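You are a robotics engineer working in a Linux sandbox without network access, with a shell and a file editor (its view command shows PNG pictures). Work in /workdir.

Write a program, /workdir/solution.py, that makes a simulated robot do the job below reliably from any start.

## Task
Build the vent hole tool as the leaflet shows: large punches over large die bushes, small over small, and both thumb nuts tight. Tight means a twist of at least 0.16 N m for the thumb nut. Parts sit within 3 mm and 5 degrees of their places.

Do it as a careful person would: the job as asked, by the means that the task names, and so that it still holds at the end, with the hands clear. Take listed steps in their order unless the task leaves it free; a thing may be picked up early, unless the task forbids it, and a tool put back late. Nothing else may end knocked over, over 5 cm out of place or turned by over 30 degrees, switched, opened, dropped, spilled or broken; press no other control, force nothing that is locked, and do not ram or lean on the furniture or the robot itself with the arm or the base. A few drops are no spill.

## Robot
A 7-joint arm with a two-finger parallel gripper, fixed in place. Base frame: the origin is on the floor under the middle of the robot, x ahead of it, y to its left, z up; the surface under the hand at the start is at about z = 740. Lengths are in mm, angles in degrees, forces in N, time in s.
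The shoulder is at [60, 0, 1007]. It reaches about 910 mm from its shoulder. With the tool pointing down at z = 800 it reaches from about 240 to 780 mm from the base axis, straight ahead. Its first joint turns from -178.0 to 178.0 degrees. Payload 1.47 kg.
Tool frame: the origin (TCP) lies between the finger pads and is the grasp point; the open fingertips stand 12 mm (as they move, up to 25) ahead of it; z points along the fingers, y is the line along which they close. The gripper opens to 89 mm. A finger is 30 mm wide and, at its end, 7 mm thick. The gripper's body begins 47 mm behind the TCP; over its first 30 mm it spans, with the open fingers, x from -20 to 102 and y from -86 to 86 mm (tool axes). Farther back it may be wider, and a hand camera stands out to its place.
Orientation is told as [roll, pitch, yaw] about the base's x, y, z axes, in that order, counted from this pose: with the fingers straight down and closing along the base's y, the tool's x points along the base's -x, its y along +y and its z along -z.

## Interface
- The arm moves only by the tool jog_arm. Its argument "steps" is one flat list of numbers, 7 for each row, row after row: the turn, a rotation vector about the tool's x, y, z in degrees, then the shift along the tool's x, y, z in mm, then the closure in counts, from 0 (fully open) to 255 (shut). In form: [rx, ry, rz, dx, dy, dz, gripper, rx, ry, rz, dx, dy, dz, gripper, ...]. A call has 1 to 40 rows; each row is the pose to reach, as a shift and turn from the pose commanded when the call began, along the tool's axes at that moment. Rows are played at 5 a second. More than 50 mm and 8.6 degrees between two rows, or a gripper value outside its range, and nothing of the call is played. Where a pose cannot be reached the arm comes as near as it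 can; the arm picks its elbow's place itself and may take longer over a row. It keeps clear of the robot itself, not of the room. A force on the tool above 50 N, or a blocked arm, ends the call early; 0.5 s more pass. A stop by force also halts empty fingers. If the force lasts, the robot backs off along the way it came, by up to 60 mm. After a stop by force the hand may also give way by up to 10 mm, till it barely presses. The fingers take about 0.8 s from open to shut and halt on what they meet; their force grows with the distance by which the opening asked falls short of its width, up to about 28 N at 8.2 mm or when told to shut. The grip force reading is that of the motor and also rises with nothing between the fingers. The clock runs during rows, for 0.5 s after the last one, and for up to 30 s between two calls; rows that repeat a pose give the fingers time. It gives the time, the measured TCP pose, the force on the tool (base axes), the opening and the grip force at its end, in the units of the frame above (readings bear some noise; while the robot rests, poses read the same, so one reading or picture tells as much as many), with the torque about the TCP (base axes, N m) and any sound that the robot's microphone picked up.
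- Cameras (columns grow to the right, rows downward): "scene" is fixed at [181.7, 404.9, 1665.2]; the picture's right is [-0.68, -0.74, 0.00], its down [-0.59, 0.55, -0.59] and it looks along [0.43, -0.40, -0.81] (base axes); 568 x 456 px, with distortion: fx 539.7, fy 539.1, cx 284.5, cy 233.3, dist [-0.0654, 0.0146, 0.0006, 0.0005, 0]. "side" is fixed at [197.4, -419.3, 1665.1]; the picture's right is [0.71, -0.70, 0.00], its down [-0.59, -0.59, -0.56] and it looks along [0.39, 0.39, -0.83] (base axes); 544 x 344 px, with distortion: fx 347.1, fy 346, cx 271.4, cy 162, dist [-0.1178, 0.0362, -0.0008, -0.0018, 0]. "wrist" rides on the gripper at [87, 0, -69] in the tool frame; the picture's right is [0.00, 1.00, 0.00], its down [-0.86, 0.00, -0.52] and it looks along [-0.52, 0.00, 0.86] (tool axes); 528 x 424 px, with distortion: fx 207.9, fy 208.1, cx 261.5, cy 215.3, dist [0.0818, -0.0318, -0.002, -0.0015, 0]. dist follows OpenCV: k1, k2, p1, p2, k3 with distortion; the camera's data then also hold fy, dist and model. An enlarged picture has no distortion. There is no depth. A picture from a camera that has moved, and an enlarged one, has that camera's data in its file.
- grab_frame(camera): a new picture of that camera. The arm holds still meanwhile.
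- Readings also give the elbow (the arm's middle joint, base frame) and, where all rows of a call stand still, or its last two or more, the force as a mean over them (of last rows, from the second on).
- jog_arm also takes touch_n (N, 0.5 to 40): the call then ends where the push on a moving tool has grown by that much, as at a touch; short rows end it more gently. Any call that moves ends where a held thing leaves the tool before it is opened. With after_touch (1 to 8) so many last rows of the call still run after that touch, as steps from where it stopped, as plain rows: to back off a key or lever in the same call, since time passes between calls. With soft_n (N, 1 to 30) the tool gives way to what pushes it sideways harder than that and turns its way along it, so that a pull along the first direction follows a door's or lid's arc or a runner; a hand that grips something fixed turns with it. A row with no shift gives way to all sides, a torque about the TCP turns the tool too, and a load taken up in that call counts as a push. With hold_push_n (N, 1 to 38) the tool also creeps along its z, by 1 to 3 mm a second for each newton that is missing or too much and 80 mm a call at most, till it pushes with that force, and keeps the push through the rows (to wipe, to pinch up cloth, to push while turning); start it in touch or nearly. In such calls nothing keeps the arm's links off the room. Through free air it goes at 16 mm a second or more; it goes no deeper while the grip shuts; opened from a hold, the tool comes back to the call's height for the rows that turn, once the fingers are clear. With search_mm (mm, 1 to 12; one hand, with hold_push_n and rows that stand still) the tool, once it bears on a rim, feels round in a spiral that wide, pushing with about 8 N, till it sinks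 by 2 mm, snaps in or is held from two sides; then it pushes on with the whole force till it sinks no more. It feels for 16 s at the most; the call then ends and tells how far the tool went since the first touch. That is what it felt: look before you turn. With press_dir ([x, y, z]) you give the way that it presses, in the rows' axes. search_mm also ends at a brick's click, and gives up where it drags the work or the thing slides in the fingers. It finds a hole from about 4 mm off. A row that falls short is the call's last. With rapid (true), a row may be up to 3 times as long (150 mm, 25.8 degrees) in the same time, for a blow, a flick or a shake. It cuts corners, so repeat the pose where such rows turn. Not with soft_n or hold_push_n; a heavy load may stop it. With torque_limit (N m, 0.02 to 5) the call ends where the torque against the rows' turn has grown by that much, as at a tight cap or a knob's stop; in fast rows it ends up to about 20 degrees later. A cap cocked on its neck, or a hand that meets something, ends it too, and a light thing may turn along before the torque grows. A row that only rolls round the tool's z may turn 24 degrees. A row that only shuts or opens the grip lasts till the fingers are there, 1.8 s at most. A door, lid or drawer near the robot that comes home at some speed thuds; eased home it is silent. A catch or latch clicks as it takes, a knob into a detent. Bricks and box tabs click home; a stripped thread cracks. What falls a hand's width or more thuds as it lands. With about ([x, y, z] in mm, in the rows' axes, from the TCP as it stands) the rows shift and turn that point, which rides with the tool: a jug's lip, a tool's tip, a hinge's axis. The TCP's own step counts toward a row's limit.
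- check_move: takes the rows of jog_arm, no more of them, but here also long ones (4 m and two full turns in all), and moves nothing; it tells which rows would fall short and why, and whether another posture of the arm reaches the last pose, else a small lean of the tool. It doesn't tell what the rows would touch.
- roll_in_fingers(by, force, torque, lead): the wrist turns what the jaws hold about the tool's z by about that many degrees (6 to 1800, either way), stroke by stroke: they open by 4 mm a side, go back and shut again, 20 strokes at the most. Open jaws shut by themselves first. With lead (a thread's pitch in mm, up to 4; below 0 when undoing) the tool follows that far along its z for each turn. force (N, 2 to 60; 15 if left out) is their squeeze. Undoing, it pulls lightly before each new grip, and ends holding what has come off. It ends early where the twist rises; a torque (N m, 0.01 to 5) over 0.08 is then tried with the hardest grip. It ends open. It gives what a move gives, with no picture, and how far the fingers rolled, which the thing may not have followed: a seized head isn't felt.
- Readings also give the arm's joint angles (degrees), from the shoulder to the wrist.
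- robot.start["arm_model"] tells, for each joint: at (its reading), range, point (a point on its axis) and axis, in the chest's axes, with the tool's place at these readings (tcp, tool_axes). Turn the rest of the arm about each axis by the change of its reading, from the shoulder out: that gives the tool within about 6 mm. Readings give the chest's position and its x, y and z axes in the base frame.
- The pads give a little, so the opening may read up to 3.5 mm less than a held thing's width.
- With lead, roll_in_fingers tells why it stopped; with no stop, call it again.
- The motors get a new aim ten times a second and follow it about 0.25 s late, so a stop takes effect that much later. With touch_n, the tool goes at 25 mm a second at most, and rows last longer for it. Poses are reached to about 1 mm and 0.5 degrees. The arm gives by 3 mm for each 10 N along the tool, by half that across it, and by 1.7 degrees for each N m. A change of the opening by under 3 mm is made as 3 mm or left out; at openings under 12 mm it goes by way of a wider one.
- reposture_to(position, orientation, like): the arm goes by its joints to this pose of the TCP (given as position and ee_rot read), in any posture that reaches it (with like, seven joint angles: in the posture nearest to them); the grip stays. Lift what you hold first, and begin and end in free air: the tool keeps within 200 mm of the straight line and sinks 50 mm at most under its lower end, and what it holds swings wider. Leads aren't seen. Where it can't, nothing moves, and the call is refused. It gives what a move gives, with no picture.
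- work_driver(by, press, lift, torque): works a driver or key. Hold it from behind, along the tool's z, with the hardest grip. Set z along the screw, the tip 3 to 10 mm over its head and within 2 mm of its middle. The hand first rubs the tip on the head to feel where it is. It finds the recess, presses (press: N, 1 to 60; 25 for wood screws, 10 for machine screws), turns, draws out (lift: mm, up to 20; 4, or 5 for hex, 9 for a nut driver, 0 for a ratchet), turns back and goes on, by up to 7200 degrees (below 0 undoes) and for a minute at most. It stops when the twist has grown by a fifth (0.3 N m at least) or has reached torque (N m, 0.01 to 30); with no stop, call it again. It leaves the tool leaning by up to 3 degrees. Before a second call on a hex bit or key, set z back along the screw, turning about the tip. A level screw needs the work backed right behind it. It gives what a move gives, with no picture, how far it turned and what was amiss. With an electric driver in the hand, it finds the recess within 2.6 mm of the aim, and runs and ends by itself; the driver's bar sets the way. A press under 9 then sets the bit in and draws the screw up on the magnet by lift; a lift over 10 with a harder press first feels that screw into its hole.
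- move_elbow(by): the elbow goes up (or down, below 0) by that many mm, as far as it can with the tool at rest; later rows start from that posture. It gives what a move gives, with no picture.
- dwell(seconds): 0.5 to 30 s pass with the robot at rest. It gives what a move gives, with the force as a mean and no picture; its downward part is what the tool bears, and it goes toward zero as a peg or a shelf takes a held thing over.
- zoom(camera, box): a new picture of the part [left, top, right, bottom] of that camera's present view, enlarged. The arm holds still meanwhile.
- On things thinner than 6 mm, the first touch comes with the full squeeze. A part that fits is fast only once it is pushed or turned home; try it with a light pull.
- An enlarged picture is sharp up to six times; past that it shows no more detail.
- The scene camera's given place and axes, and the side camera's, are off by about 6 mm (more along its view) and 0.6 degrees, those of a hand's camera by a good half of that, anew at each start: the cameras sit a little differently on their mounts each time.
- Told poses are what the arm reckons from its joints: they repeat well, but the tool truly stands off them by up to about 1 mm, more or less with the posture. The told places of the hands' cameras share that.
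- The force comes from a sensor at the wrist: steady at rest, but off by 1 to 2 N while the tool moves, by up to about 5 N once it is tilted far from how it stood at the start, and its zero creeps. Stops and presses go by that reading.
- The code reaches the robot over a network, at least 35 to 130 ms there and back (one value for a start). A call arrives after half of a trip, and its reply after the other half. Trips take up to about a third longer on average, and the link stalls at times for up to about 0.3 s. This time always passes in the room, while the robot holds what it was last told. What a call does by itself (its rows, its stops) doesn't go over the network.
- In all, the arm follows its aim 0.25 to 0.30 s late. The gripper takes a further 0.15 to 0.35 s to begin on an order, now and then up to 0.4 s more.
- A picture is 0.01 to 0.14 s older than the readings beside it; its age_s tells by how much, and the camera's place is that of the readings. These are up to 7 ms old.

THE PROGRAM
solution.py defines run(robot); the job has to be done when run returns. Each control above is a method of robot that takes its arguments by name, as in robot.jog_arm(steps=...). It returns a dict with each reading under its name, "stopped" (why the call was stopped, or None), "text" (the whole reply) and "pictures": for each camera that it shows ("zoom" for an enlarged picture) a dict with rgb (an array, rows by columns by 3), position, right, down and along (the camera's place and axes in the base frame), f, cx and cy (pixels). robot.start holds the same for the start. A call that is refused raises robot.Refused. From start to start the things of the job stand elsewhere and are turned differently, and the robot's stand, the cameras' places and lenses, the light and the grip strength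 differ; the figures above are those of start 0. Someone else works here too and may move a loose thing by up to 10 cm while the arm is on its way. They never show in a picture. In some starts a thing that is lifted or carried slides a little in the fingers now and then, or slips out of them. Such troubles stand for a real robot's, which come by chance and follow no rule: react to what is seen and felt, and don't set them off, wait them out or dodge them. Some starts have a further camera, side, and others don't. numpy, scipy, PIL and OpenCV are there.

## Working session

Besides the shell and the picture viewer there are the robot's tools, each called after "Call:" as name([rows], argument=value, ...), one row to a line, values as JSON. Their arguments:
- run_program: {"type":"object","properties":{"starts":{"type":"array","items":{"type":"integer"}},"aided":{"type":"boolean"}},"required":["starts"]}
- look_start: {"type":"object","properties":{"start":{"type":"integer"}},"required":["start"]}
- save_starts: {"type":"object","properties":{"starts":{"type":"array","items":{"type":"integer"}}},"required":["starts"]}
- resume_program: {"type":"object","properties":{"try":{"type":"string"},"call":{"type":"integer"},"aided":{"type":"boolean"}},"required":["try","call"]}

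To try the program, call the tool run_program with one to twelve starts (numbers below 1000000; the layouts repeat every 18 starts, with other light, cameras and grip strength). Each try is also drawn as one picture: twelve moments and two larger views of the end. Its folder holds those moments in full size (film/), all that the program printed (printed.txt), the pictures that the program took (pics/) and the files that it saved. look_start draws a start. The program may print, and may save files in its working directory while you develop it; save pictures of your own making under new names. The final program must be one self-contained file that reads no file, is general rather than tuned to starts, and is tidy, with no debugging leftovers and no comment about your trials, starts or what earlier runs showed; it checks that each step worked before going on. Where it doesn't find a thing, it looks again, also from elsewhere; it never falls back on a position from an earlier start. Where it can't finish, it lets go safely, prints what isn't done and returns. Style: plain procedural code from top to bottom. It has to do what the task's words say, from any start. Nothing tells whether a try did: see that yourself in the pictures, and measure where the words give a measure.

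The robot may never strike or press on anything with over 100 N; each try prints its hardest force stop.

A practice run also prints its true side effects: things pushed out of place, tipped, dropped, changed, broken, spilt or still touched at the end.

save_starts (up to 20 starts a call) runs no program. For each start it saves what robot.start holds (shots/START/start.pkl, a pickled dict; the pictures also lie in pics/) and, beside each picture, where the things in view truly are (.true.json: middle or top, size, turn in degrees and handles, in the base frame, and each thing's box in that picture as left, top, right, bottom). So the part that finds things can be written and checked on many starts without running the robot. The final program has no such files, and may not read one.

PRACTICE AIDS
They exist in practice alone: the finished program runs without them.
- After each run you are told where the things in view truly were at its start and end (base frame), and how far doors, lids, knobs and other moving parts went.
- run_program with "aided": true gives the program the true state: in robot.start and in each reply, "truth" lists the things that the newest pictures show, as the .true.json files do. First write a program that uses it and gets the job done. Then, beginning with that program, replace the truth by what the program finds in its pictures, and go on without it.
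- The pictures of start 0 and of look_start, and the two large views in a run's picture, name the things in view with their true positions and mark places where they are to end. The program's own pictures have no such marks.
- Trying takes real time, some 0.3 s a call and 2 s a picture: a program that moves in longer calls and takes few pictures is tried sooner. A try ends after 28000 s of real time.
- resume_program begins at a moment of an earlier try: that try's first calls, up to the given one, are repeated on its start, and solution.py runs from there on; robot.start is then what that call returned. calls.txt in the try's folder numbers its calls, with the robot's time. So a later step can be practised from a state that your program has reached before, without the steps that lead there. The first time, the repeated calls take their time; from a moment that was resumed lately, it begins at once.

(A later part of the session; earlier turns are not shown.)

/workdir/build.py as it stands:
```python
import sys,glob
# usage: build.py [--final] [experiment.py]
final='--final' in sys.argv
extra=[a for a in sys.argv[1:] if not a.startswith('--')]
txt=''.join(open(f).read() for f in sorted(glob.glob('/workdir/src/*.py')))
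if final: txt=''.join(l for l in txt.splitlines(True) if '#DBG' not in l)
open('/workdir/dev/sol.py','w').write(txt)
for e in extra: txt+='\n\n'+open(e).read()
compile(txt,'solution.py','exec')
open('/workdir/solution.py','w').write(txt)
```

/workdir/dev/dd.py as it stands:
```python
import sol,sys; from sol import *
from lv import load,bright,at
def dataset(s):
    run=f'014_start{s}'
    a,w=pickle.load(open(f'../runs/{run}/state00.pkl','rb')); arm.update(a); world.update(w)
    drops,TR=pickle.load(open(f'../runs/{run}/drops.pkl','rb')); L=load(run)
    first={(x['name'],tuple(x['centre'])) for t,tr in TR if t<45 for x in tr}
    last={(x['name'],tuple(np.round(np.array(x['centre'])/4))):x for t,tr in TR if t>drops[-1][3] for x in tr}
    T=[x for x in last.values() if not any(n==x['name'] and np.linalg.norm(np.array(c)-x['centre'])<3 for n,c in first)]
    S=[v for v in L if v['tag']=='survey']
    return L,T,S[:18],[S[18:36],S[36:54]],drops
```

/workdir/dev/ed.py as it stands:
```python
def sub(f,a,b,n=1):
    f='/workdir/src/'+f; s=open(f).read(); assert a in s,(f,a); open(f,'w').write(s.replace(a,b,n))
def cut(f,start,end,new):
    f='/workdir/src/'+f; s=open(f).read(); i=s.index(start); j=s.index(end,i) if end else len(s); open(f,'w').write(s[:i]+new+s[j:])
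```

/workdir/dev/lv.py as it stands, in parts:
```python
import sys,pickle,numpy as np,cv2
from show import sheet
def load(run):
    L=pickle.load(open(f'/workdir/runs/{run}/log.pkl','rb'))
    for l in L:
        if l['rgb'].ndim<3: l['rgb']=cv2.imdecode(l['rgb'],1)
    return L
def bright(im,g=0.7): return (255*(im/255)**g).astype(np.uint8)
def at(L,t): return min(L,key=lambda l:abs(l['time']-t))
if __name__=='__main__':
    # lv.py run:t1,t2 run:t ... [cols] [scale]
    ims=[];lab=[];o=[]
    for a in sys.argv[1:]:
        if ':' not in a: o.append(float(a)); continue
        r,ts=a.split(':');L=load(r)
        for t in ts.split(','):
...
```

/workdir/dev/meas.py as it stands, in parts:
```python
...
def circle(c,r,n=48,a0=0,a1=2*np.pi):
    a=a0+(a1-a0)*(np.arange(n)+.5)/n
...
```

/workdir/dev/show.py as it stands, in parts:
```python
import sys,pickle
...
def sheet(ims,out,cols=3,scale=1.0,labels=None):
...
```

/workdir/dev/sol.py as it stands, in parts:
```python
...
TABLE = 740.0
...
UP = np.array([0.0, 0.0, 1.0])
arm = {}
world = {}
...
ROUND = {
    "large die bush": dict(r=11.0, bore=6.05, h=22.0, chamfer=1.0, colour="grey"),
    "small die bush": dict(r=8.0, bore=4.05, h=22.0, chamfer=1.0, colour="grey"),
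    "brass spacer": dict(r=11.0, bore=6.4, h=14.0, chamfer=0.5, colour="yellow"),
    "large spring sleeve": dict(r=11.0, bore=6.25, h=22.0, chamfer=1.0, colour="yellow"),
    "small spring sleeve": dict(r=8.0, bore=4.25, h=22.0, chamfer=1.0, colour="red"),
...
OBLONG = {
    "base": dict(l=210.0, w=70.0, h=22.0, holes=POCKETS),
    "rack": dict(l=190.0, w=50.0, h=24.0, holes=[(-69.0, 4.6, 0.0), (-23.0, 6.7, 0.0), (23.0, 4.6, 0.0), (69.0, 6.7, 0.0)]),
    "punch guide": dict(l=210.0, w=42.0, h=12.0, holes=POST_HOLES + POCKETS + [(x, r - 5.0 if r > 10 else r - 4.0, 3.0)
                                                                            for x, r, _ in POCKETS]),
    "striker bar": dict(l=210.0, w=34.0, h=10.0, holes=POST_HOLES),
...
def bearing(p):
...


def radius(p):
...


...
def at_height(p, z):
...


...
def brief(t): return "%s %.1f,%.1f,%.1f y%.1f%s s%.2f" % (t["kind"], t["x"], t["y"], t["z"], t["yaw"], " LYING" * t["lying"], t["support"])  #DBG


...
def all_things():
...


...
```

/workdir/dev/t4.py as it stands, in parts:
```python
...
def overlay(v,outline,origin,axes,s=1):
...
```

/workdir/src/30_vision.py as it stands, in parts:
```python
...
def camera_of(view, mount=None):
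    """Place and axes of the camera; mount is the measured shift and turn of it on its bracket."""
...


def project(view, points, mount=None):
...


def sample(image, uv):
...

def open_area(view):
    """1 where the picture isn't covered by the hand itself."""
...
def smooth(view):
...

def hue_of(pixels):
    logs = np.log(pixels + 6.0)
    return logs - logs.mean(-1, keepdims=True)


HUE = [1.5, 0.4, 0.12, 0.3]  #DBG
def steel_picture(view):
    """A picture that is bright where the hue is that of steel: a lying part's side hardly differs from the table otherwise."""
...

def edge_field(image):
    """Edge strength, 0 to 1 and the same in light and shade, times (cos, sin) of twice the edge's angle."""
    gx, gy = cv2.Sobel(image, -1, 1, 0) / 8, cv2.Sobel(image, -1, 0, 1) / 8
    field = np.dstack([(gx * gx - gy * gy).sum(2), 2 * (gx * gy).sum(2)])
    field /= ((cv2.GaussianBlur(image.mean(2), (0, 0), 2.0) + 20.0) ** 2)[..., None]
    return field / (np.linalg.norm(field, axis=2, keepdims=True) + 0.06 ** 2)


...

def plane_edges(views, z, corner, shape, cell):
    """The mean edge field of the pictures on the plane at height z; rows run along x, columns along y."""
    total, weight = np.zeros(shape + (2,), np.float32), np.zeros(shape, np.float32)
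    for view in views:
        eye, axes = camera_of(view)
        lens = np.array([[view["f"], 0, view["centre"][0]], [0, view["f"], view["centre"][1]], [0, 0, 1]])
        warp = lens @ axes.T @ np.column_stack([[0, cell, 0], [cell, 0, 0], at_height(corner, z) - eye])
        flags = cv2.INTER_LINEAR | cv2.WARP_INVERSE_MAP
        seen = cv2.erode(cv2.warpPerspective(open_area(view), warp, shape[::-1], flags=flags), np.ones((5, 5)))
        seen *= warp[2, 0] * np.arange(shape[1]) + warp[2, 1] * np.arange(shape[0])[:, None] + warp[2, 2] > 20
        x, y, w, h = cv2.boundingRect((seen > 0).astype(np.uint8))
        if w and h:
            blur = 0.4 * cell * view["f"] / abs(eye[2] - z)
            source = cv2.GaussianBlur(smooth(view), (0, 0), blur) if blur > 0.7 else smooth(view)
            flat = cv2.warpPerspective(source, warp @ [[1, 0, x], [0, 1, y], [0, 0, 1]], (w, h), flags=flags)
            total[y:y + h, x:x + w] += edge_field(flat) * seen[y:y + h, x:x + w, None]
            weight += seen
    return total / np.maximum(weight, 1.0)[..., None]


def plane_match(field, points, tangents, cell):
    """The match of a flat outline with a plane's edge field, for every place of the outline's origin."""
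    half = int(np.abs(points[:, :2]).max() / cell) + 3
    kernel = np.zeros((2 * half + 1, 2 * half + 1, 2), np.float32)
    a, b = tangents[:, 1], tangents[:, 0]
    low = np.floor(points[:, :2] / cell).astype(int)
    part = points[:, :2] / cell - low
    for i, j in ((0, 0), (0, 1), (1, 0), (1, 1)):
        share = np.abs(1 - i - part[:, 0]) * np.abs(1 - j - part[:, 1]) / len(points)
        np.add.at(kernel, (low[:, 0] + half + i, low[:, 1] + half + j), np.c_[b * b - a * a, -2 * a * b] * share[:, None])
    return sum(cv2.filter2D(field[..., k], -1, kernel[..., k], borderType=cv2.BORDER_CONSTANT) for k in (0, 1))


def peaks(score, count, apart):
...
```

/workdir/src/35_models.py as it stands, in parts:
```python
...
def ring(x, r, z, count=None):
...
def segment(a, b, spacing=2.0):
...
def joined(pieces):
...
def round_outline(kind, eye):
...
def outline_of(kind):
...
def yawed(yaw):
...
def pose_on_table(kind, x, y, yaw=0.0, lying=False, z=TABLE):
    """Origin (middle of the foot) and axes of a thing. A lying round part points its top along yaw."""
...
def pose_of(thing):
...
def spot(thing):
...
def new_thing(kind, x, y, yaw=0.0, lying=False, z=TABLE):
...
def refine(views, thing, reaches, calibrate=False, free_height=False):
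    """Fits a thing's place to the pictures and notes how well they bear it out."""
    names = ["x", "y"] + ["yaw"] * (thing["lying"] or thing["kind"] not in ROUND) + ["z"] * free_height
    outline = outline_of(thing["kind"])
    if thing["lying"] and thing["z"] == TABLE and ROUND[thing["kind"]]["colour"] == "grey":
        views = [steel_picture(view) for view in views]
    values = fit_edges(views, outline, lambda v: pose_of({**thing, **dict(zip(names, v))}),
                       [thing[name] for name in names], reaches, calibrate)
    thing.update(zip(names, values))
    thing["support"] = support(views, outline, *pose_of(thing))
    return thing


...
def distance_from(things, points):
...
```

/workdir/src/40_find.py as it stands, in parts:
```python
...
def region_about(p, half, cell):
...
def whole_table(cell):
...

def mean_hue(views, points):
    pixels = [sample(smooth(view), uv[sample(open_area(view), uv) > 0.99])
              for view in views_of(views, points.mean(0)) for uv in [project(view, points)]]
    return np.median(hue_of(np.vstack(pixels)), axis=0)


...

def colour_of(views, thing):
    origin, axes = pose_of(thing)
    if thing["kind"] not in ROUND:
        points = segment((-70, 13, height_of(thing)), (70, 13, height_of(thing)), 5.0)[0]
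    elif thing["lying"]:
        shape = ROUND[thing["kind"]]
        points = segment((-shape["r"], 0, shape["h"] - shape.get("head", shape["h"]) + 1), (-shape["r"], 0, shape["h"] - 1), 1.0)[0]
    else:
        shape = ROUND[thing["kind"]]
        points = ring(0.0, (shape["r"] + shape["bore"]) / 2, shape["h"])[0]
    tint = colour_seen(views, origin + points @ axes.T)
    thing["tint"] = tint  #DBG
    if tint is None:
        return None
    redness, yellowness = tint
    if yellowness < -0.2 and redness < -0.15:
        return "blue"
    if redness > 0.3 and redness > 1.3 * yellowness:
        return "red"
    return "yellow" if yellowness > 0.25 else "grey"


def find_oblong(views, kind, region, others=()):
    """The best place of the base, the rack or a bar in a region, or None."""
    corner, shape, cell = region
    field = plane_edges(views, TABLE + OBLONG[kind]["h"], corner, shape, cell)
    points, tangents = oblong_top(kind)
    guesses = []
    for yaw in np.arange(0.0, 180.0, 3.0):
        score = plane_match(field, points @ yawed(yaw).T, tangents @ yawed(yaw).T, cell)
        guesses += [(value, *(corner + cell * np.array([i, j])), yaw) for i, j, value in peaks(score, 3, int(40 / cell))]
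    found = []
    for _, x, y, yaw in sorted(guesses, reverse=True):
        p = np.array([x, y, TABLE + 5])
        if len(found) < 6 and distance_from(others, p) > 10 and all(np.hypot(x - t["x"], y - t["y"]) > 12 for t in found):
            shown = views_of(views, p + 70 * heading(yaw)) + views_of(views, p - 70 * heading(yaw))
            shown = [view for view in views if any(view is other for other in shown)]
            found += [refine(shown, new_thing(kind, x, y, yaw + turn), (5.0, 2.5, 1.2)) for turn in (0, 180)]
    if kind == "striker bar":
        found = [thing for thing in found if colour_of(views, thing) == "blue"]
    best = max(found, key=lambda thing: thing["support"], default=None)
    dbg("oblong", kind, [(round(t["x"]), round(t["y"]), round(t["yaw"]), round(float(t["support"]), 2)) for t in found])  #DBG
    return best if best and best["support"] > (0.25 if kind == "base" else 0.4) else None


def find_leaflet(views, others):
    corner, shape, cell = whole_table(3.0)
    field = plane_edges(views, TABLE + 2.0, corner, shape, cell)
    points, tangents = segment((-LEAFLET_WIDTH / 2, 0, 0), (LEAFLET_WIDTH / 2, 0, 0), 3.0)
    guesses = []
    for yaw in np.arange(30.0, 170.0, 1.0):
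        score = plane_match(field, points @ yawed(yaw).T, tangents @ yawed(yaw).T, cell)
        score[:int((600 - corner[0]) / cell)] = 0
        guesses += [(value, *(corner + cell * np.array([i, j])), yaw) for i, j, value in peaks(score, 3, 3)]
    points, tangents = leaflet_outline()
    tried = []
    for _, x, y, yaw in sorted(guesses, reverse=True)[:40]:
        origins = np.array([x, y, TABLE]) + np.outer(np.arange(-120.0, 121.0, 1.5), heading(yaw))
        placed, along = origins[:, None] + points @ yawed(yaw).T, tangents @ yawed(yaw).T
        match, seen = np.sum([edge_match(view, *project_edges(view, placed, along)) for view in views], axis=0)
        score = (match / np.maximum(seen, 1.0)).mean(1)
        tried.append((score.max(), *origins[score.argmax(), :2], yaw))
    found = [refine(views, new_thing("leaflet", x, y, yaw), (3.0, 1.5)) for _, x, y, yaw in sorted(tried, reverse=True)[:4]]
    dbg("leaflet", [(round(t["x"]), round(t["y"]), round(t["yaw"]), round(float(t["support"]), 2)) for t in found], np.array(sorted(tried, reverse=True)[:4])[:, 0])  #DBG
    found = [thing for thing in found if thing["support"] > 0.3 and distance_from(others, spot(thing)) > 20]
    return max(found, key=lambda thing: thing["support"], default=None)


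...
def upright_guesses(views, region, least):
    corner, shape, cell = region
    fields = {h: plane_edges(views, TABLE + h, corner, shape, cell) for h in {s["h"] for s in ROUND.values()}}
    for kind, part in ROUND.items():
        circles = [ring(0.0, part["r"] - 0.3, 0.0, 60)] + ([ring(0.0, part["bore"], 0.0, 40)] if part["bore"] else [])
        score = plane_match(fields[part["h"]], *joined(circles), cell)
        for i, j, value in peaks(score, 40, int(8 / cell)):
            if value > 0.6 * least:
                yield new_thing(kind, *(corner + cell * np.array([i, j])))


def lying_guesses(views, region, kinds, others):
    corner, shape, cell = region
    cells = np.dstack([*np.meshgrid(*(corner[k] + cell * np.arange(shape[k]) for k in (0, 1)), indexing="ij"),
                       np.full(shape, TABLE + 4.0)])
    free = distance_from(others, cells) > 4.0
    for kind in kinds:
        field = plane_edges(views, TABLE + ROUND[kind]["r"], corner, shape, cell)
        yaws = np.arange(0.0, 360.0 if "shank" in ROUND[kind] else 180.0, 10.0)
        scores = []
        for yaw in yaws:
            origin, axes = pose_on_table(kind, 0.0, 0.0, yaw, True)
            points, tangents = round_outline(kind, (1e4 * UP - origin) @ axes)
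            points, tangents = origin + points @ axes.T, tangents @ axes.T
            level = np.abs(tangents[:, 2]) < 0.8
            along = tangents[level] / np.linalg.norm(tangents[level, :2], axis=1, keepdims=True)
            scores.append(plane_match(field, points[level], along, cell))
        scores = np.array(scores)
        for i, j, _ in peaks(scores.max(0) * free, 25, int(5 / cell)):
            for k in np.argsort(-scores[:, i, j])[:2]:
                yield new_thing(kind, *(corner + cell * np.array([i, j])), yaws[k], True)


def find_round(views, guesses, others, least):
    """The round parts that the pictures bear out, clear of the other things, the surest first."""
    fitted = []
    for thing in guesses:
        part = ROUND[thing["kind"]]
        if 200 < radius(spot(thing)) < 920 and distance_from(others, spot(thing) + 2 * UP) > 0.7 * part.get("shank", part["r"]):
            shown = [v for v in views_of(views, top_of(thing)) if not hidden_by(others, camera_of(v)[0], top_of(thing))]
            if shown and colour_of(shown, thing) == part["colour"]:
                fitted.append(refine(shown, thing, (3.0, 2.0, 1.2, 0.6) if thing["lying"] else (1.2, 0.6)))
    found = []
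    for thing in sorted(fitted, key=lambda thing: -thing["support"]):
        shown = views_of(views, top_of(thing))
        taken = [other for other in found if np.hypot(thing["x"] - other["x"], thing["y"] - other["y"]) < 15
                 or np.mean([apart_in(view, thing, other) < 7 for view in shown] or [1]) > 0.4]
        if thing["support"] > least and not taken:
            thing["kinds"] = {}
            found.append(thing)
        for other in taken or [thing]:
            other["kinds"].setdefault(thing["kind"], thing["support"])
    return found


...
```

View /workdir/pics/a.png

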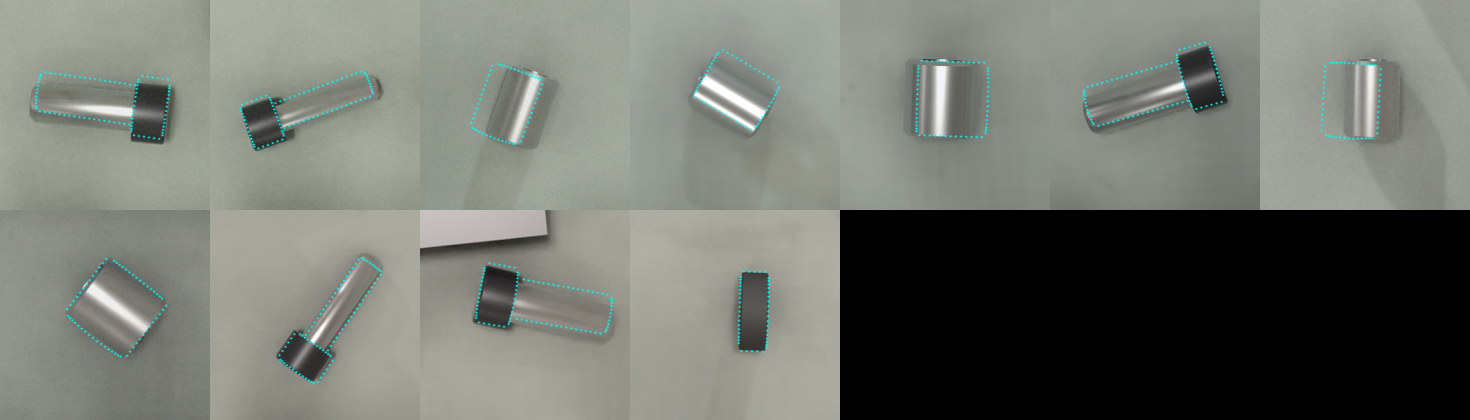

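```bash
cd /workdir/dev; python3 - <<'E'
from ed import *
cut('30_vision.py','HUE = [1.5','def edge_field','')
sub('35_models.py','''    if thing["lying"] and thing["z"] == TABLE and ROUND[thing["kind"]]["colour"] == "grey":
        views = [steel_picture(view) for view in views]
''','')
cut('30_vision.py','def plane_edges','def plane_match','''def flattened(views, z, corner, shape, cell):
    """Each picture laid on the plane at height z, rows along x and columns along y: (window, pixels, valid)."""
    for view in views:
        eye, axes = camera_of(view)
        lens = np.array([[view["f"], 0, view["centre"][0]], [0, view["f"], view["centre"][1]], [0, 0, 1]])
        warp = lens @ axes.T @ np.column_stack([[0, cell, 0], [cell, 0, 0], at_height(corner, z) - eye])
        flags = cv2.INTER_LINEAR | cv2.WARP_INVERSE_MAP
        seen = cv2.erode(cv2.warpPerspective(open_area(view), warp, shape[::-1], flags=flags), np.ones((5, 5)))
        seen *= warp[2, 0] * np.arange(shape[1]) + warp[2, 1] * np.arange(shape[0])[:, None] + warp[2, 2] > 20
        x, y, w, h = cv2.boundingRect((seen > 0).astype(np.uint8))
        if w and h:
            blur = 0.4 * cell * view["f"] / abs(eye[2] - z)
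            source = cv2.GaussianBlur(smooth(view), (0, 0), blur) if blur > 0.7 else smooth(view)
            flat = cv2.warpPerspective(source, warp @ [[1, 0, x], [0, 1, y], [0, 0, 1]], (w, h), flags=flags)
            yield np.s_[y:y + h, x:x + w], flat, seen[y:y + h, x:x + w]


def plane_edges(views, z, corner, shape, cell):
    """The mean edge field of the pictures on the plane at height z."""
    total, weight = np.zeros(shape + (2,), np.float32), np.zeros(shape, np.float32)
    for window, flat, seen in flattened(views, z, corner, shape, cell):
        total[window] += edge_field(flat) * seen[..., None]
        weight[window] += seen
    return total / np.maximum(weight, 1.0)[..., None]


def plane_cover(views, z, corner, shape, cell):
    """1 where all pictures show another hue than the table's on the plane at height z, 0 where one shows table."""
    cover = np.full(shape, np.inf, np.float32)
    for window, flat, seen in flattened(views, z, corner, shape, cell):
        off = np.linalg.norm(hue_of(cv2.GaussianBlur(flat, (0, 0), 1.0)) - world["hue"], axis=2)
        cover[window] = np.minimum(cover[window], np.where(seen > 0.99, off, np.inf))
    return np.clip((np.where(np.isinf(cover), 0.0, cover) - 0.012) / 0.025, 0.0, 1.0).astype(np.float32)


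''')
cut('40_find.py','def mean_hue','def colour_of','''def table_hue(views, base):
    points = spot(base) + ring(0.0, 170.0, 0.0)[0]
    pixels = [sample(smooth(view), uv)[sample(open_area(view), uv) > 0.99] for view in views for uv in [project(view, points)]]
    return np.median(hue_of(np.vstack(pixels)), axis=0)


''')
cut('40_find.py','def lying_guesses','def find_round','''def lying_pattern(kind, yaw, cell):
    """A lying part from above: its edges, with lines along its shaded side, and a filter for the area it covers."""
    shape = ROUND[kind]
    origin, axes = pose_on_table(kind, 0.0, 0.0, yaw, True)
    neck, shank = shape["h"] - shape.get("head", shape["h"]), shape.get("shank", shape["r"])
    r, low, high = (shank, 0.0, neck) if neck > shape["h"] / 2 else (shape["r"], neck, shape["h"])
    lines = [segment((-r, side * r, low + 2), (-r, side * r, high - 2), 1.5) for side in (-0.5, -0.2, 0.2, 0.5)]
    points, tangents = joined([round_outline(kind, (1e4 * UP - origin) @ axes)] + lines)
    tangents = (tangents @ axes.T)[:, :2]
    steps = cell * np.arange(-int(27 / cell), int(27 / cell) + 1)
    along, across, _ = (np.dstack(np.meshgrid(steps, steps, 0.0, indexing="ij")) @ yawed(yaw)).transpose(2, 0, 1)
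    outside = np.maximum(np.abs(across) - np.where(along + shape["h"] / 2 < neck, shank, shape["r"]), np.abs(along) - shape["h"] / 2)
    area, rim = np.clip(-outside, 0.0, 3.0), np.clip(2.5 - np.abs(outside - 2.5), 0.0, 1.0)
    return (origin + points @ axes.T, tangents / np.linalg.norm(tangents, axis=1, keepdims=True),
            np.float32(area / area.sum() - rim / rim.sum()))


def find_lying(views, kind, z, region, others, count):
    """The likeliest places in a region for a part that lies on its side at height z."""
    corner, shape, cell = region
    level = z + ROUND[kind]["r"]
    cells = np.dstack(np.meshgrid(*(corner[k] + cell * np.arange(shape[k]) for k in (0, 1)), level, indexing="ij"))
    room = distance_from(others, cells)
    field, cover = plane_edges(views, level, *region), plane_cover(views, level, *region) * (room > 0)
    best, best_yaw = np.zeros(shape), np.zeros(shape)
    for yaw in np.arange(0.0, 360.0 if "shank" in ROUND[kind] else 180.0, 4.0 if cell < 1.0 else 12.0):
        points, tangents, area = lying_pattern(kind, yaw, cell)
        score = plane_match(field, points, tangents, cell)
        if z == TABLE:
            score = 0.5 * score + 0.5 * cv2.filter2D(cover, -1, area)
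        best_yaw[score > best], best = yaw, np.maximum(best, score)
    return [dict(new_thing(kind, *cells[i, j, :2], best_yaw[i, j], True, z), support=value)
            for i, j, value in peaks(best * (room > 3.0), count, int(15 / cell))]


''')
E
cd ..; python3 build.py; cd dev; cat > t9.py <<'E'
from dd import *
from t4 import overlay
from show import sheet
ims=[]
for s in (1,3,5,7,33):
    L,T,S0,SS,drops=dataset(s); world['hue']=table_hue(S0,world['base'])
    for x in T:
        c=np.array(x['centre']); kind=x['name']
        if not 50<x['tilt']<120: continue
        z=TABLE if c[2]<755 else 762.
        v=min((l for l in L if l['tag'].startswith('dropped')),key=lambda l:np.linalg.norm(l['target'][:2]-c[:2]))
        t0=time.time(); R=find_lying([v],kind,z,region_about(c+[2,3,0],36,.5),world['fixed'],2); t=R[0]; t1=time.time()
        oth=world['fixed']+[a for a in world['loose'] if not any(np.linalg.norm(d[1]-spot(a))<5 for d in drops)]+[new_thing(y['name'],*y['centre'][:2],z=y['centre'][2]-11) for y in T if y is not x]
        out=[]
        for S in SS:
            F=find_lying(S,kind,z,whole_table(1.5) if z==TABLE else region_about(spot(world['base']),130,1.),oth,4)
            out.append(' '.join(('*' if np.linalg.norm(spot(f)[:2]-c[:2])<8 else '')+'%.2f'%f['support'] for f in F))
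        print(s,kind[:9],z,np.round((spot(t)-c)[:2],1),'s%.2f o%.2f'%(t['support'],R[1]['support']),' | '.join(out),'%.1f %.1f'%(t1-t0,(time.time()-t1)/2))
        ims.append(overlay(v,outline_of(t['kind']),*pose_of(t))[62:362,114:414])
sheet(ims,'../pics/a.png',7,0.7)
E
python3 t9.py
```

```text
1 large pun 740.0 [0.5 0. ] s0.66 o0.26 *0.55 0.40 0.38 0.37 | *0.45 0.41 0.40 0.37 0.6 3.4
1 small spr 740.0 [0. 0.] s0.65 o0.28 0.47 0.38 0.36 0.35 | *0.47 0.42 0.41 0.40 0.2 2.2
1 small pun 740.0 [-0.5  0. ] s0.64 o0.35 *0.52 0.46 0.46 0.45 | 0.47 0.46 0.45 *0.45 0.5 3.2
1 small die 740.0 [0. 0.] s0.63 o0.05 *0.55 0.47 0.38 0.37 | *0.53 0.42 0.41 0.40 0.2 2.3
3 small die 740.0 [ 1.5 -0.5] s0.65 o0.28 *0.65 0.52 0.38 0.37 | *0.64 0.51 0.46 0.40 0.2 2.5
3 small pun 762.0 [ 0.5 -0.5] s0.79 o0.36 *0.61 0.35 0.33 0.28 | *0.60 0.39 0.32 0.31 0.5 0.6
3 large die 740.0 [-0.5 -0.5] s0.59 o0.08 *0.58 0.54 0.36 0.36 | *0.57 0.54 0.42 0.39 0.3 2.8
3 large spr 740.0 [-0.5  0. ] s0.63 o0.35 0.54 *0.51 0.36 0.36 | 0.54 *0.50 0.42 0.39 0.3 2.7
3 large pun 740.0 [0.5 0. ] s0.72 o0.33 *0.50 0.40 0.38 0.37 | *0.45 0.41 0.39 0.38 0.6 3.5
5 small die 740.0 [-1.  -0.5] s0.62 o0.07 *0.46 0.34 0.33 0.33 | *0.48 0.41 0.39 0.38 0.3 2.5
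5 small spr 740.0 [-0.5 -1.5] s0.66 o0.26 *0.49 0.34 0.33 0.33 | *0.52 0.41 0.39 0.38 0.2 2.1
5 large die 740.0 [ 0. -2.] s0.69 o0.31 *0.54 0.32 0.31 0.31 | *0.56 0.37 0.36 0.34 0.2 2.1
5 large pun 762.0 [-0.5 -2. ] s0.55 o0.24 *0.38 0.33 0.31 0.30 | *0.38 0.30 0.30 0.28 0.3 0.6
5 small pun 762.0 [-7.5  8.5] s0.47 o0.27 0.41 0.40 0.37 0.35 | 0.40 0.39 0.37 0.36 0.5 0.6
7 small pun 740.0 [-1.  1.] s0.74 o0.28 *0.55 0.50 0.49 0.48 | *0.50 0.50 0.49 0.49 0.6 4.0
7 large pun 740.0 [-0.5 -0.5] s0.67 o0.27 *0.49 0.44 0.41 0.39 | *0.53 0.41 0.39 0.39 0.6 3.7
7 buffer ri 740.0 [-0.5 -1. ] s0.87 o0.17 0.52 0.48 0.47 0.46 | 0.48 0.47 0.46 0.46 0.3 2.6
33 small pun 762.0 [0.5 0. ] s0.66 o0.29 *0.52 0.45 0.35 0.34 | 0.47 *0.45 0.36 0.31 0.4 0.5
33 large pun 762.0 [ 0.5 -0.5] s0.63 o0.23 *0.51 0.34 0.31 0.30 | *0.51 0.33 0.29 0.24 0.4 0.5
```

View /workdir/pics/a.png

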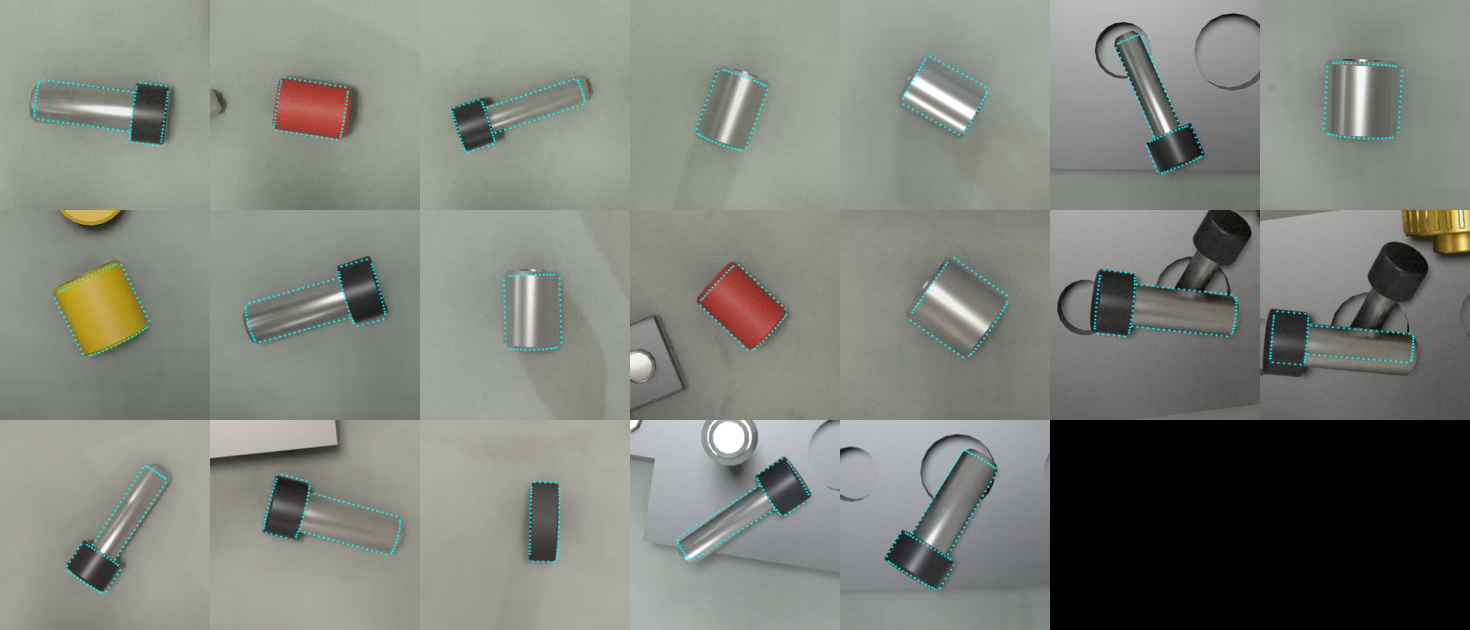

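```bash
cd /workdir/dev; cat > t10.py <<'E'
from dd import *
from show import sheet
ims=[]
for s,kind in ((7,'buffer ring'),(1,'small punch'),(3,'small die bush')):
    L,T,S0,SS,drops=dataset(s); world['hue']=table_hue(S0,world['base'])
    x=[x for x in T if x['name']==kind][0]
    oth=world['fixed']+[a for a in world['loose'] if not any(np.linalg.norm(d[1]-spot(a))<5 for d in drops)]+[new_thing(y['name'],*y['centre'][:2],z=y['centre'][2]-11) for y in T if y is not x]
    reg=whole_table(1.5)
    F=find_lying(SS[0],kind,TABLE,reg,oth,8); print(x['centre'],[(round(f['x']),round(f['y']),round(float(f['support']),2)) for f in F])
    im=np.dstack([(plane_cover(SS[0],750,*reg)*255).astype(np.uint8)]*3).copy()
    for f in F: cv2.circle(im,(int((f['y']+700)/1.5),int((f['x']-200)/1.5)),18,(255,0,0),2)
    cv2.circle(im,(int((x['centre'][1]+700)/1.5),int((x['centre'][0]-200)/1.5)),24,(0,255,0),2)
    ims.append(im)
sheet(ims,'../pics/a.png',2,0.75)
E
python3 t10.py
```

```text
[520.0, 244.0, 751.0] [(905, 306, 0.52), (797, 246, 0.48), (690, -232, 0.47), (798, 198, 0.46), (808, -104, 0.45), (804, 0, 0.45), (806, -52, 0.44), (690, -216, 0.44)]
[444.0, -314.0, 746.0] [(443, -314, 0.52), (632, 294, 0.46), (815, -24, 0.46), (670, -439, 0.45), (816, -7, 0.43), (641, -324, 0.42), (662, 180, 0.42), (658, 232, 0.42)]
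[743.0, 233.0, 748.0] [(746, 233, 0.65), (620, -127, 0.52), (456, -286, 0.38), (720, 623, 0.37), (216, 316, 0.36), (466, -270, 0.36), (650, -72, 0.35), (378, -626, 0.35)]
```

View /workdir/pics/a.png

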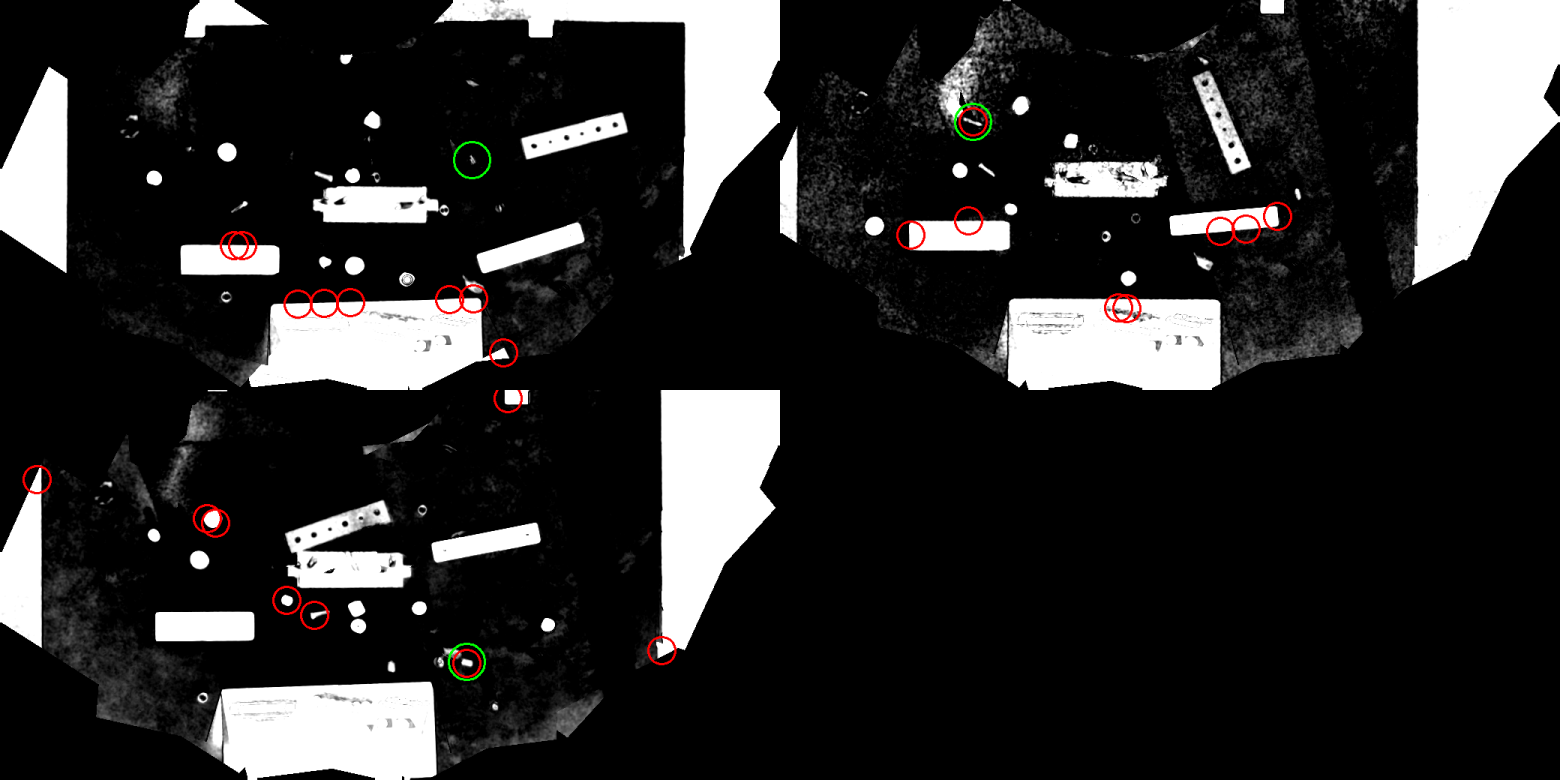

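```bash
cd /workdir/dev; python3 - <<'E'
from ed import *
cut('30_vision.py','def plane_edges','def plane_match','''def plane_mean(views, z, region, measure):
    """The mean over the pictures of what measure makes of them on the plane at height z."""
    total, weight = None, np.zeros(region[1], np.float32)
    for window, flat, seen in flattened(views, z, *region):
        values = measure(flat) * seen[..., None]
        if total is None:
            total = np.zeros(region[1] + values.shape[2:], np.float32)
        total[window] += values
        weight[window] += seen
    return np.zeros(region[1] + (2,), np.float32) if total is None else total / np.maximum(weight, 1.0)[..., None]


def off_table(image):
    """0 where a picture has the table's hue, in light or shade, and 1 where it has another."""
    off = np.linalg.norm(hue_of(cv2.GaussianBlur(image, (0, 0), 1.0)) - world["hue"], axis=2, keepdims=True)
    return np.clip((off - 0.012) / 0.025, 0.0, 1.0)


''')
sub('30_vision.py','def edge_field(image):','''def hue_of(pixels):
    logs = np.log(pixels + 6.0)
    return logs - logs.mean(-1, keepdims=True)


def edge_field(image):''') if open('../src/30_vision.py').read().count('def hue_of')==0 else None
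sub('40_find.py','plane_edges(views, TABLE + OBLONG[kind]["h"], corner, shape, cell)','plane_mean(views, TABLE + OBLONG[kind]["h"], region, edge_field)')
sub('40_find.py','''    corner, shape, cell = whole_table(3.0)
    field = plane_edges(views, TABLE + 2.0, corner, shape, cell)''','''    corner, _, cell = region = whole_table(3.0)
    field = plane_mean(views, TABLE + 2.0, region, edge_field)''')
sub('40_find.py','plane_edges(views, TABLE + h, corner, shape, cell)','plane_mean(views, TABLE + h, region, edge_field)')
sub('40_find.py','''    room = distance_from(others, cells)
    field, cover = plane_edges(views, level, *region), plane_cover(views, level, *region) * (room > 0)
''','''    room = distance_from(others, cells - (level - TABLE - 3.0) * UP * (z == TABLE))
    field, cover = plane_mean(views, level, region, edge_field), plane_mean(views, level, region, off_table)[..., 0]
''')
sub('40_find.py','''    return [dict(new_thing(kind, *cells[i, j, :2], best_yaw[i, j], True, z), support=value)
            for i, j, value in peaks(best * (room > 3.0), count, int(15 / cell))]
''','''    found = [dict(new_thing(kind, *cells[i, j, :2], best_yaw[i, j], True, z), support=value)
             for i, j, value in peaks(best * (room > 3.0), count, int(15 / cell))]
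    return [thing for thing in found if colour_of(views, thing) == ROUND[kind]["colour"]]
''')
s=open('t9.py').read().replace("oth,4)","oth,8)[:4]").replace("R[1]['support']","R[-1]['support']")
open('t9.py','w').write(s)
E
cd ..; python3 build.py; cd dev; python3 t9.py
```

```text
1 large pun 740.0 [0.5 0. ] s0.66 o0.26 *0.59 0.35 0.33 0.30 | *0.54 0.40 0.34 0.31 0.6 3.2
1 small spr 740.0 [0. 0.] s0.65 o0.65  | *0.44 0.2 2.3
1 small pun 740.0 [-0.5  0. ] s0.64 o0.35 *0.49 0.43 0.36 0.36 | *0.45 0.39 0.39 0.36 0.6 3.3
1 small die 740.0 [0. 0.] s0.63 o0.05 *0.62 0.38 0.37 0.33 | *0.62 0.40 0.38 0.33 0.2 2.2
3 small die 740.0 [ 1.5 -0.5] s0.65 o0.28 *0.65 0.46 0.36 0.35 | *0.66 0.46 0.42 0.37 0.2 2.3
3 small pun 762.0 [ 0.5 -0.5] s0.79 o0.36 *0.61 0.35 0.33 0.28 | *0.60 0.39 0.32 0.31 0.3 0.4
3 large die 740.0 [-0.5 -0.5] s0.59 o0.07 *0.62 0.38 0.36 0.35 | *0.60 0.39 0.37 0.37 0.2 2.6
3 large spr 740.0 [-0.5  0. ] s0.63 o0.63 *0.47 0.36 0.31 | *0.48 0.31 0.29 0.3 2.5
3 large pun 740.0 [0.5 0. ] s0.72 o0.33 *0.57 0.40 0.32 0.32 | *0.57 0.38 0.34 0.33 0.6 3.4
5 small die 740.0 [-1.  -0.5] s0.62 o0.07 *0.46 0.33 0.33 0.31 | *0.46 0.36 0.35 0.33 0.3 2.5
5 small spr 740.0 [-0.5 -1.5] s0.66 o0.66 *0.45 | *0.43 0.2 2.2
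5 large die 740.0 [ 0. -2.] s0.69 o0.69 *0.59 0.32 0.30 0.29 | *0.61 0.33 0.33 0.30 0.2 2.3
5 large pun 762.0 [-0.5 -2. ] s0.55 o0.24 *0.38 0.33 0.25 0.24 | *0.38 0.30 0.26 0.25 0.4 0.6
5 small pun 762.0 [-7.5  8.5] s0.47 o0.27 0.35 0.35 | 0.36 0.36 0.32 *0.31 0.5 0.7
7 small pun 740.0 [-1.  1.] s0.74 o0.28 *0.62 0.40 0.38 0.37 | *0.59 0.40 0.37 0.37 0.7 3.8
7 large pun 740.0 [-0.5 -0.5] s0.67 o0.27 *0.53 0.37 0.36 0.36 | *0.55 0.36 0.35 0.34 0.7 3.9
7 buffer ri 740.0 [-0.5 -1. ] s0.87 o0.17 0.47 *0.46 0.43 0.40 | 0.46 *0.46 0.45 0.37 0.3 2.9
33 small pun 762.0 [0.5 0. ] s0.66 o0.29 *0.52 0.45 0.35 0.34 | 0.47 *0.45 0.36 0.31 0.4 0.6
33 large pun 762.0 [ 0.5 -0.5] s0.63 o0.23 *0.51 0.34 0.31 0.30 | *0.51 0.33 0.29 0.24 0.4 0.5
```

```bash
cd /workdir
sed -n '/^def upright_guesses/,$p' src/40_find.py; grep -n "hue_of\|plane_edges\|lying_guesses" src/*.py
```

```text
def upright_guesses(views, region, least):
    corner, shape, cell = region
    fields = {h: plane_mean(views, TABLE + h, region, edge_field) for h in {s["h"] for s in ROUND.values()}}
    for kind, part in ROUND.items():
        circles = [ring(0.0, part["r"] - 0.3, 0.0, 60)] + ([ring(0.0, part["bore"], 0.0, 40)] if part["bore"] else [])
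        score = plane_match(fields[part["h"]], *joined(circles), cell)
        for i, j, value in peaks(score, 40, int(8 / cell)):
            if value > 0.6 * least:
                yield new_thing(kind, *(corner + cell * np.array([i, j])))


def lying_pattern(kind, yaw, cell):
    """A lying part from above: its edges, with lines along its shaded side, and a filter for the area it covers."""
    shape = ROUND[kind]
    origin, axes = pose_on_table(kind, 0.0, 0.0, yaw, True)
    neck, shank = shape["h"] - shape.get("head", shape["h"]), shape.get("shank", shape["r"])
    r, low, high = (shank, 0.0, neck) if neck > shape["h"] / 2 else (shape["r"], neck, shape["h"])
    lines = [segment((-r, side * r, low + 2), (-r, side * r, high - 2), 1.5) for side in (-0.5, -0.2, 0.2, 0.5)]
    points, tangents = joined([round_outline(kind, (1e4 * UP - origin) @ axes)] + lines)
    tangents = (tangents @ axes.T)[:, :2]
    steps = cell * np.arange(-int(27 / cell), int(27 / cell) + 1)
    along, across, _ = (np.dstack(np.meshgrid(steps, steps, 0.0, indexing="ij")) @ yawed(yaw)).transpose(2, 0, 1)
    outside = np.maximum(np.abs(across) - np.where(along + shape["h"] / 2 < neck, shank, shape["r"]), np.abs(along) - shape["h"] / 2)
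    area, rim = np.clip(-outside, 0.0, 3.0), np.clip(2.5 - np.abs(outside - 2.5), 0.0, 1.0)
    return (origin + points @ axes.T, tangents / np.linalg.norm(tangents, axis=1, keepdims=True),
            np.float32(area / area.sum() - rim / rim.sum()))


def find_lying(views, kind, z, region, others, count):
    """The likeliest places in a region for a part that lies on its side at height z."""
    corner, shape, cell = region
    level = z + ROUND[kind]["r"]
    cells = np.dstack(np.meshgrid(*(corner[k] + cell * np.arange(shape[k]) for k in (0, 1)), level, indexing="ij"))
    room = distance_from(others, cells - (level - TABLE - 3.0) * UP * (z == TABLE))
    field, cover = plane_mean(views, level, region, edge_field), plane_mean(views, level, region, off_table)[..., 0]
    best, best_yaw = np.zeros(shape), np.zeros(shape)
    for yaw in np.arange(0.0, 360.0 if "shank" in ROUND[kind] else 180.0, 4.0 if cell < 1.0 else 12.0):
        points, tangents, area = lying_pattern(kind, yaw, cell)
        score = plane_match(field, points, tangents, cell)
        if z == TABLE:
            score = 0.5 * score + 0.5 * cv2.filter2D(cover, -1, area)
        best_yaw[score > best], best = yaw, np.maximum(best, score)
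    found = [dict(new_thing(kind, *cells[i, j, :2], best_yaw[i, j], True, z), support=value)
             for i, j, value in peaks(best * (room > 3.0), count, int(15 / cell))]
    return [thing for thing in found if colour_of(views, thing) == ROUND[kind]["colour"]]


def find_round(views, guesses, others, least):
    """The round parts that the pictures bear out, clear of the other things, the surest first."""
    fitted = []
    for thing in guesses:
        part = ROUND[thing["kind"]]
        if 200 < radius(spot(thing)) < 920 and distance_from(others, spot(thing) + 2 * UP) > 0.7 * part.get("shank", part["r"]):
            shown = [v for v in views_of(views, top_of(thing)) if not hidden_by(others, camera_of(v)[0], top_of(thing))]
            if shown and colour_of(shown, thing) == part["colour"]:
                fitted.append(refine(shown, thing, (3.0, 2.0, 1.2, 0.6) if thing["lying"] else (1.2, 0.6)))
    found = []
    for thing in sorted(fitted, key=lambda thing: -thing["support"]):
        shown = views_of(views, top_of(thing))
        taken = [other for other in found if np.hypot(thing["x"] - other["x"], thing["y"] - other["y"]) < 15
                 or np.mean([apart_in(view, thing, other) < 7 for view in shown] or [1]) > 0.4]
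        if thing["support"] > least and not taken:
            thing["kinds"] = {}
            found.append(thing)
        for other in taken or [thing]:
            other["kinds"].setdefault(thing["kind"], thing["support"])
    return found


def apart_in(view, thing, other):
    """How far (mm) the top of one part lies from the axis of another, as a picture shows them."""
    line = project(view, spot(other) + np.outer(np.linspace(0, height_of(other), 6), UP))
    scale = view["f"] / np.linalg.norm(camera_of(view)[0] - top_of(thing))
    return np.linalg.norm(line - project(view, top_of(thing)), axis=1).min() / scale
src/30_vision.py:47:def hue_of(pixels):
src/30_vision.py:189:    off = np.linalg.norm(hue_of(cv2.GaussianBlur(image, (0, 0), 1.0)) - world["hue"], axis=2, keepdims=True)
src/40_find.py:32:    return np.median(hue_of(np.vstack(pixels)), axis=0)
src/50_world.py:52:        world["loose"] += find_round(views, lying_guesses(views, whole_table(1.5), missing, all_things()), all_things(), 0.36)
```

```bash
cd /workdir/dev; cat > t11.py <<'E'
import sol,sys,glob; from sol import *
from show import sheet
def draw(things,extra=[]):
    im=np.full((500,800,3),255,np.uint8); g=np.dstack(np.meshgrid(300+1.4*np.arange(500),-360+1.4*np.arange(800),745.,indexing='ij'))
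    for t in things: im[distance_from([t],g)<(3 if t['kind']=='leaflet' else 0)]={'striker bar':(0,0,255),'punch guide':(150,150,150)}.get(t['kind'],(0,0,0))
    for r in (718,797): cv2.circle(im,(int(360/1.4),int((60-300)/1.4)),int(r/1.4),(255,0,0))
    return im
if __name__=='__main__':
  ims=[]
  for s in (6,9,11,17):
    f=sorted(glob.glob(f'../runs/013_start{s}/state*.pkl')); f=f[min(15,len(f)-1)]
    a,w=pickle.load(open(f,'rb')); arm.update(a); world.update(w)
    bar=[t for t in w['loose'] if t['kind']=='striker bar'][0]; print(s,f[-6:],brief(bar),radius(spot(bar)),bearing(spot(bar)))
    ims.append(draw(all_things()))
  sheet(ims,'../pics/a.png',2,0.8)
E
python3 t11.py
```

```text
6 02.pkl striker bar 733.7,440.1,740.0 y278.9 s0.91 804.7576494435257 33.15571034211393
9 15.pkl striker bar 725.5,461.0,740.0 y284.3 s0.91 809.547951808383 34.71023831328232
11 15.pkl striker bar 799.2,396.2,740.0 y104.7 s0.92 838.7064567421355 28.188858086566235
17 15.pkl striker bar 737.5,508.6,740.0 y282.2 s0.84 847.1032087117111 36.89453329217137
```

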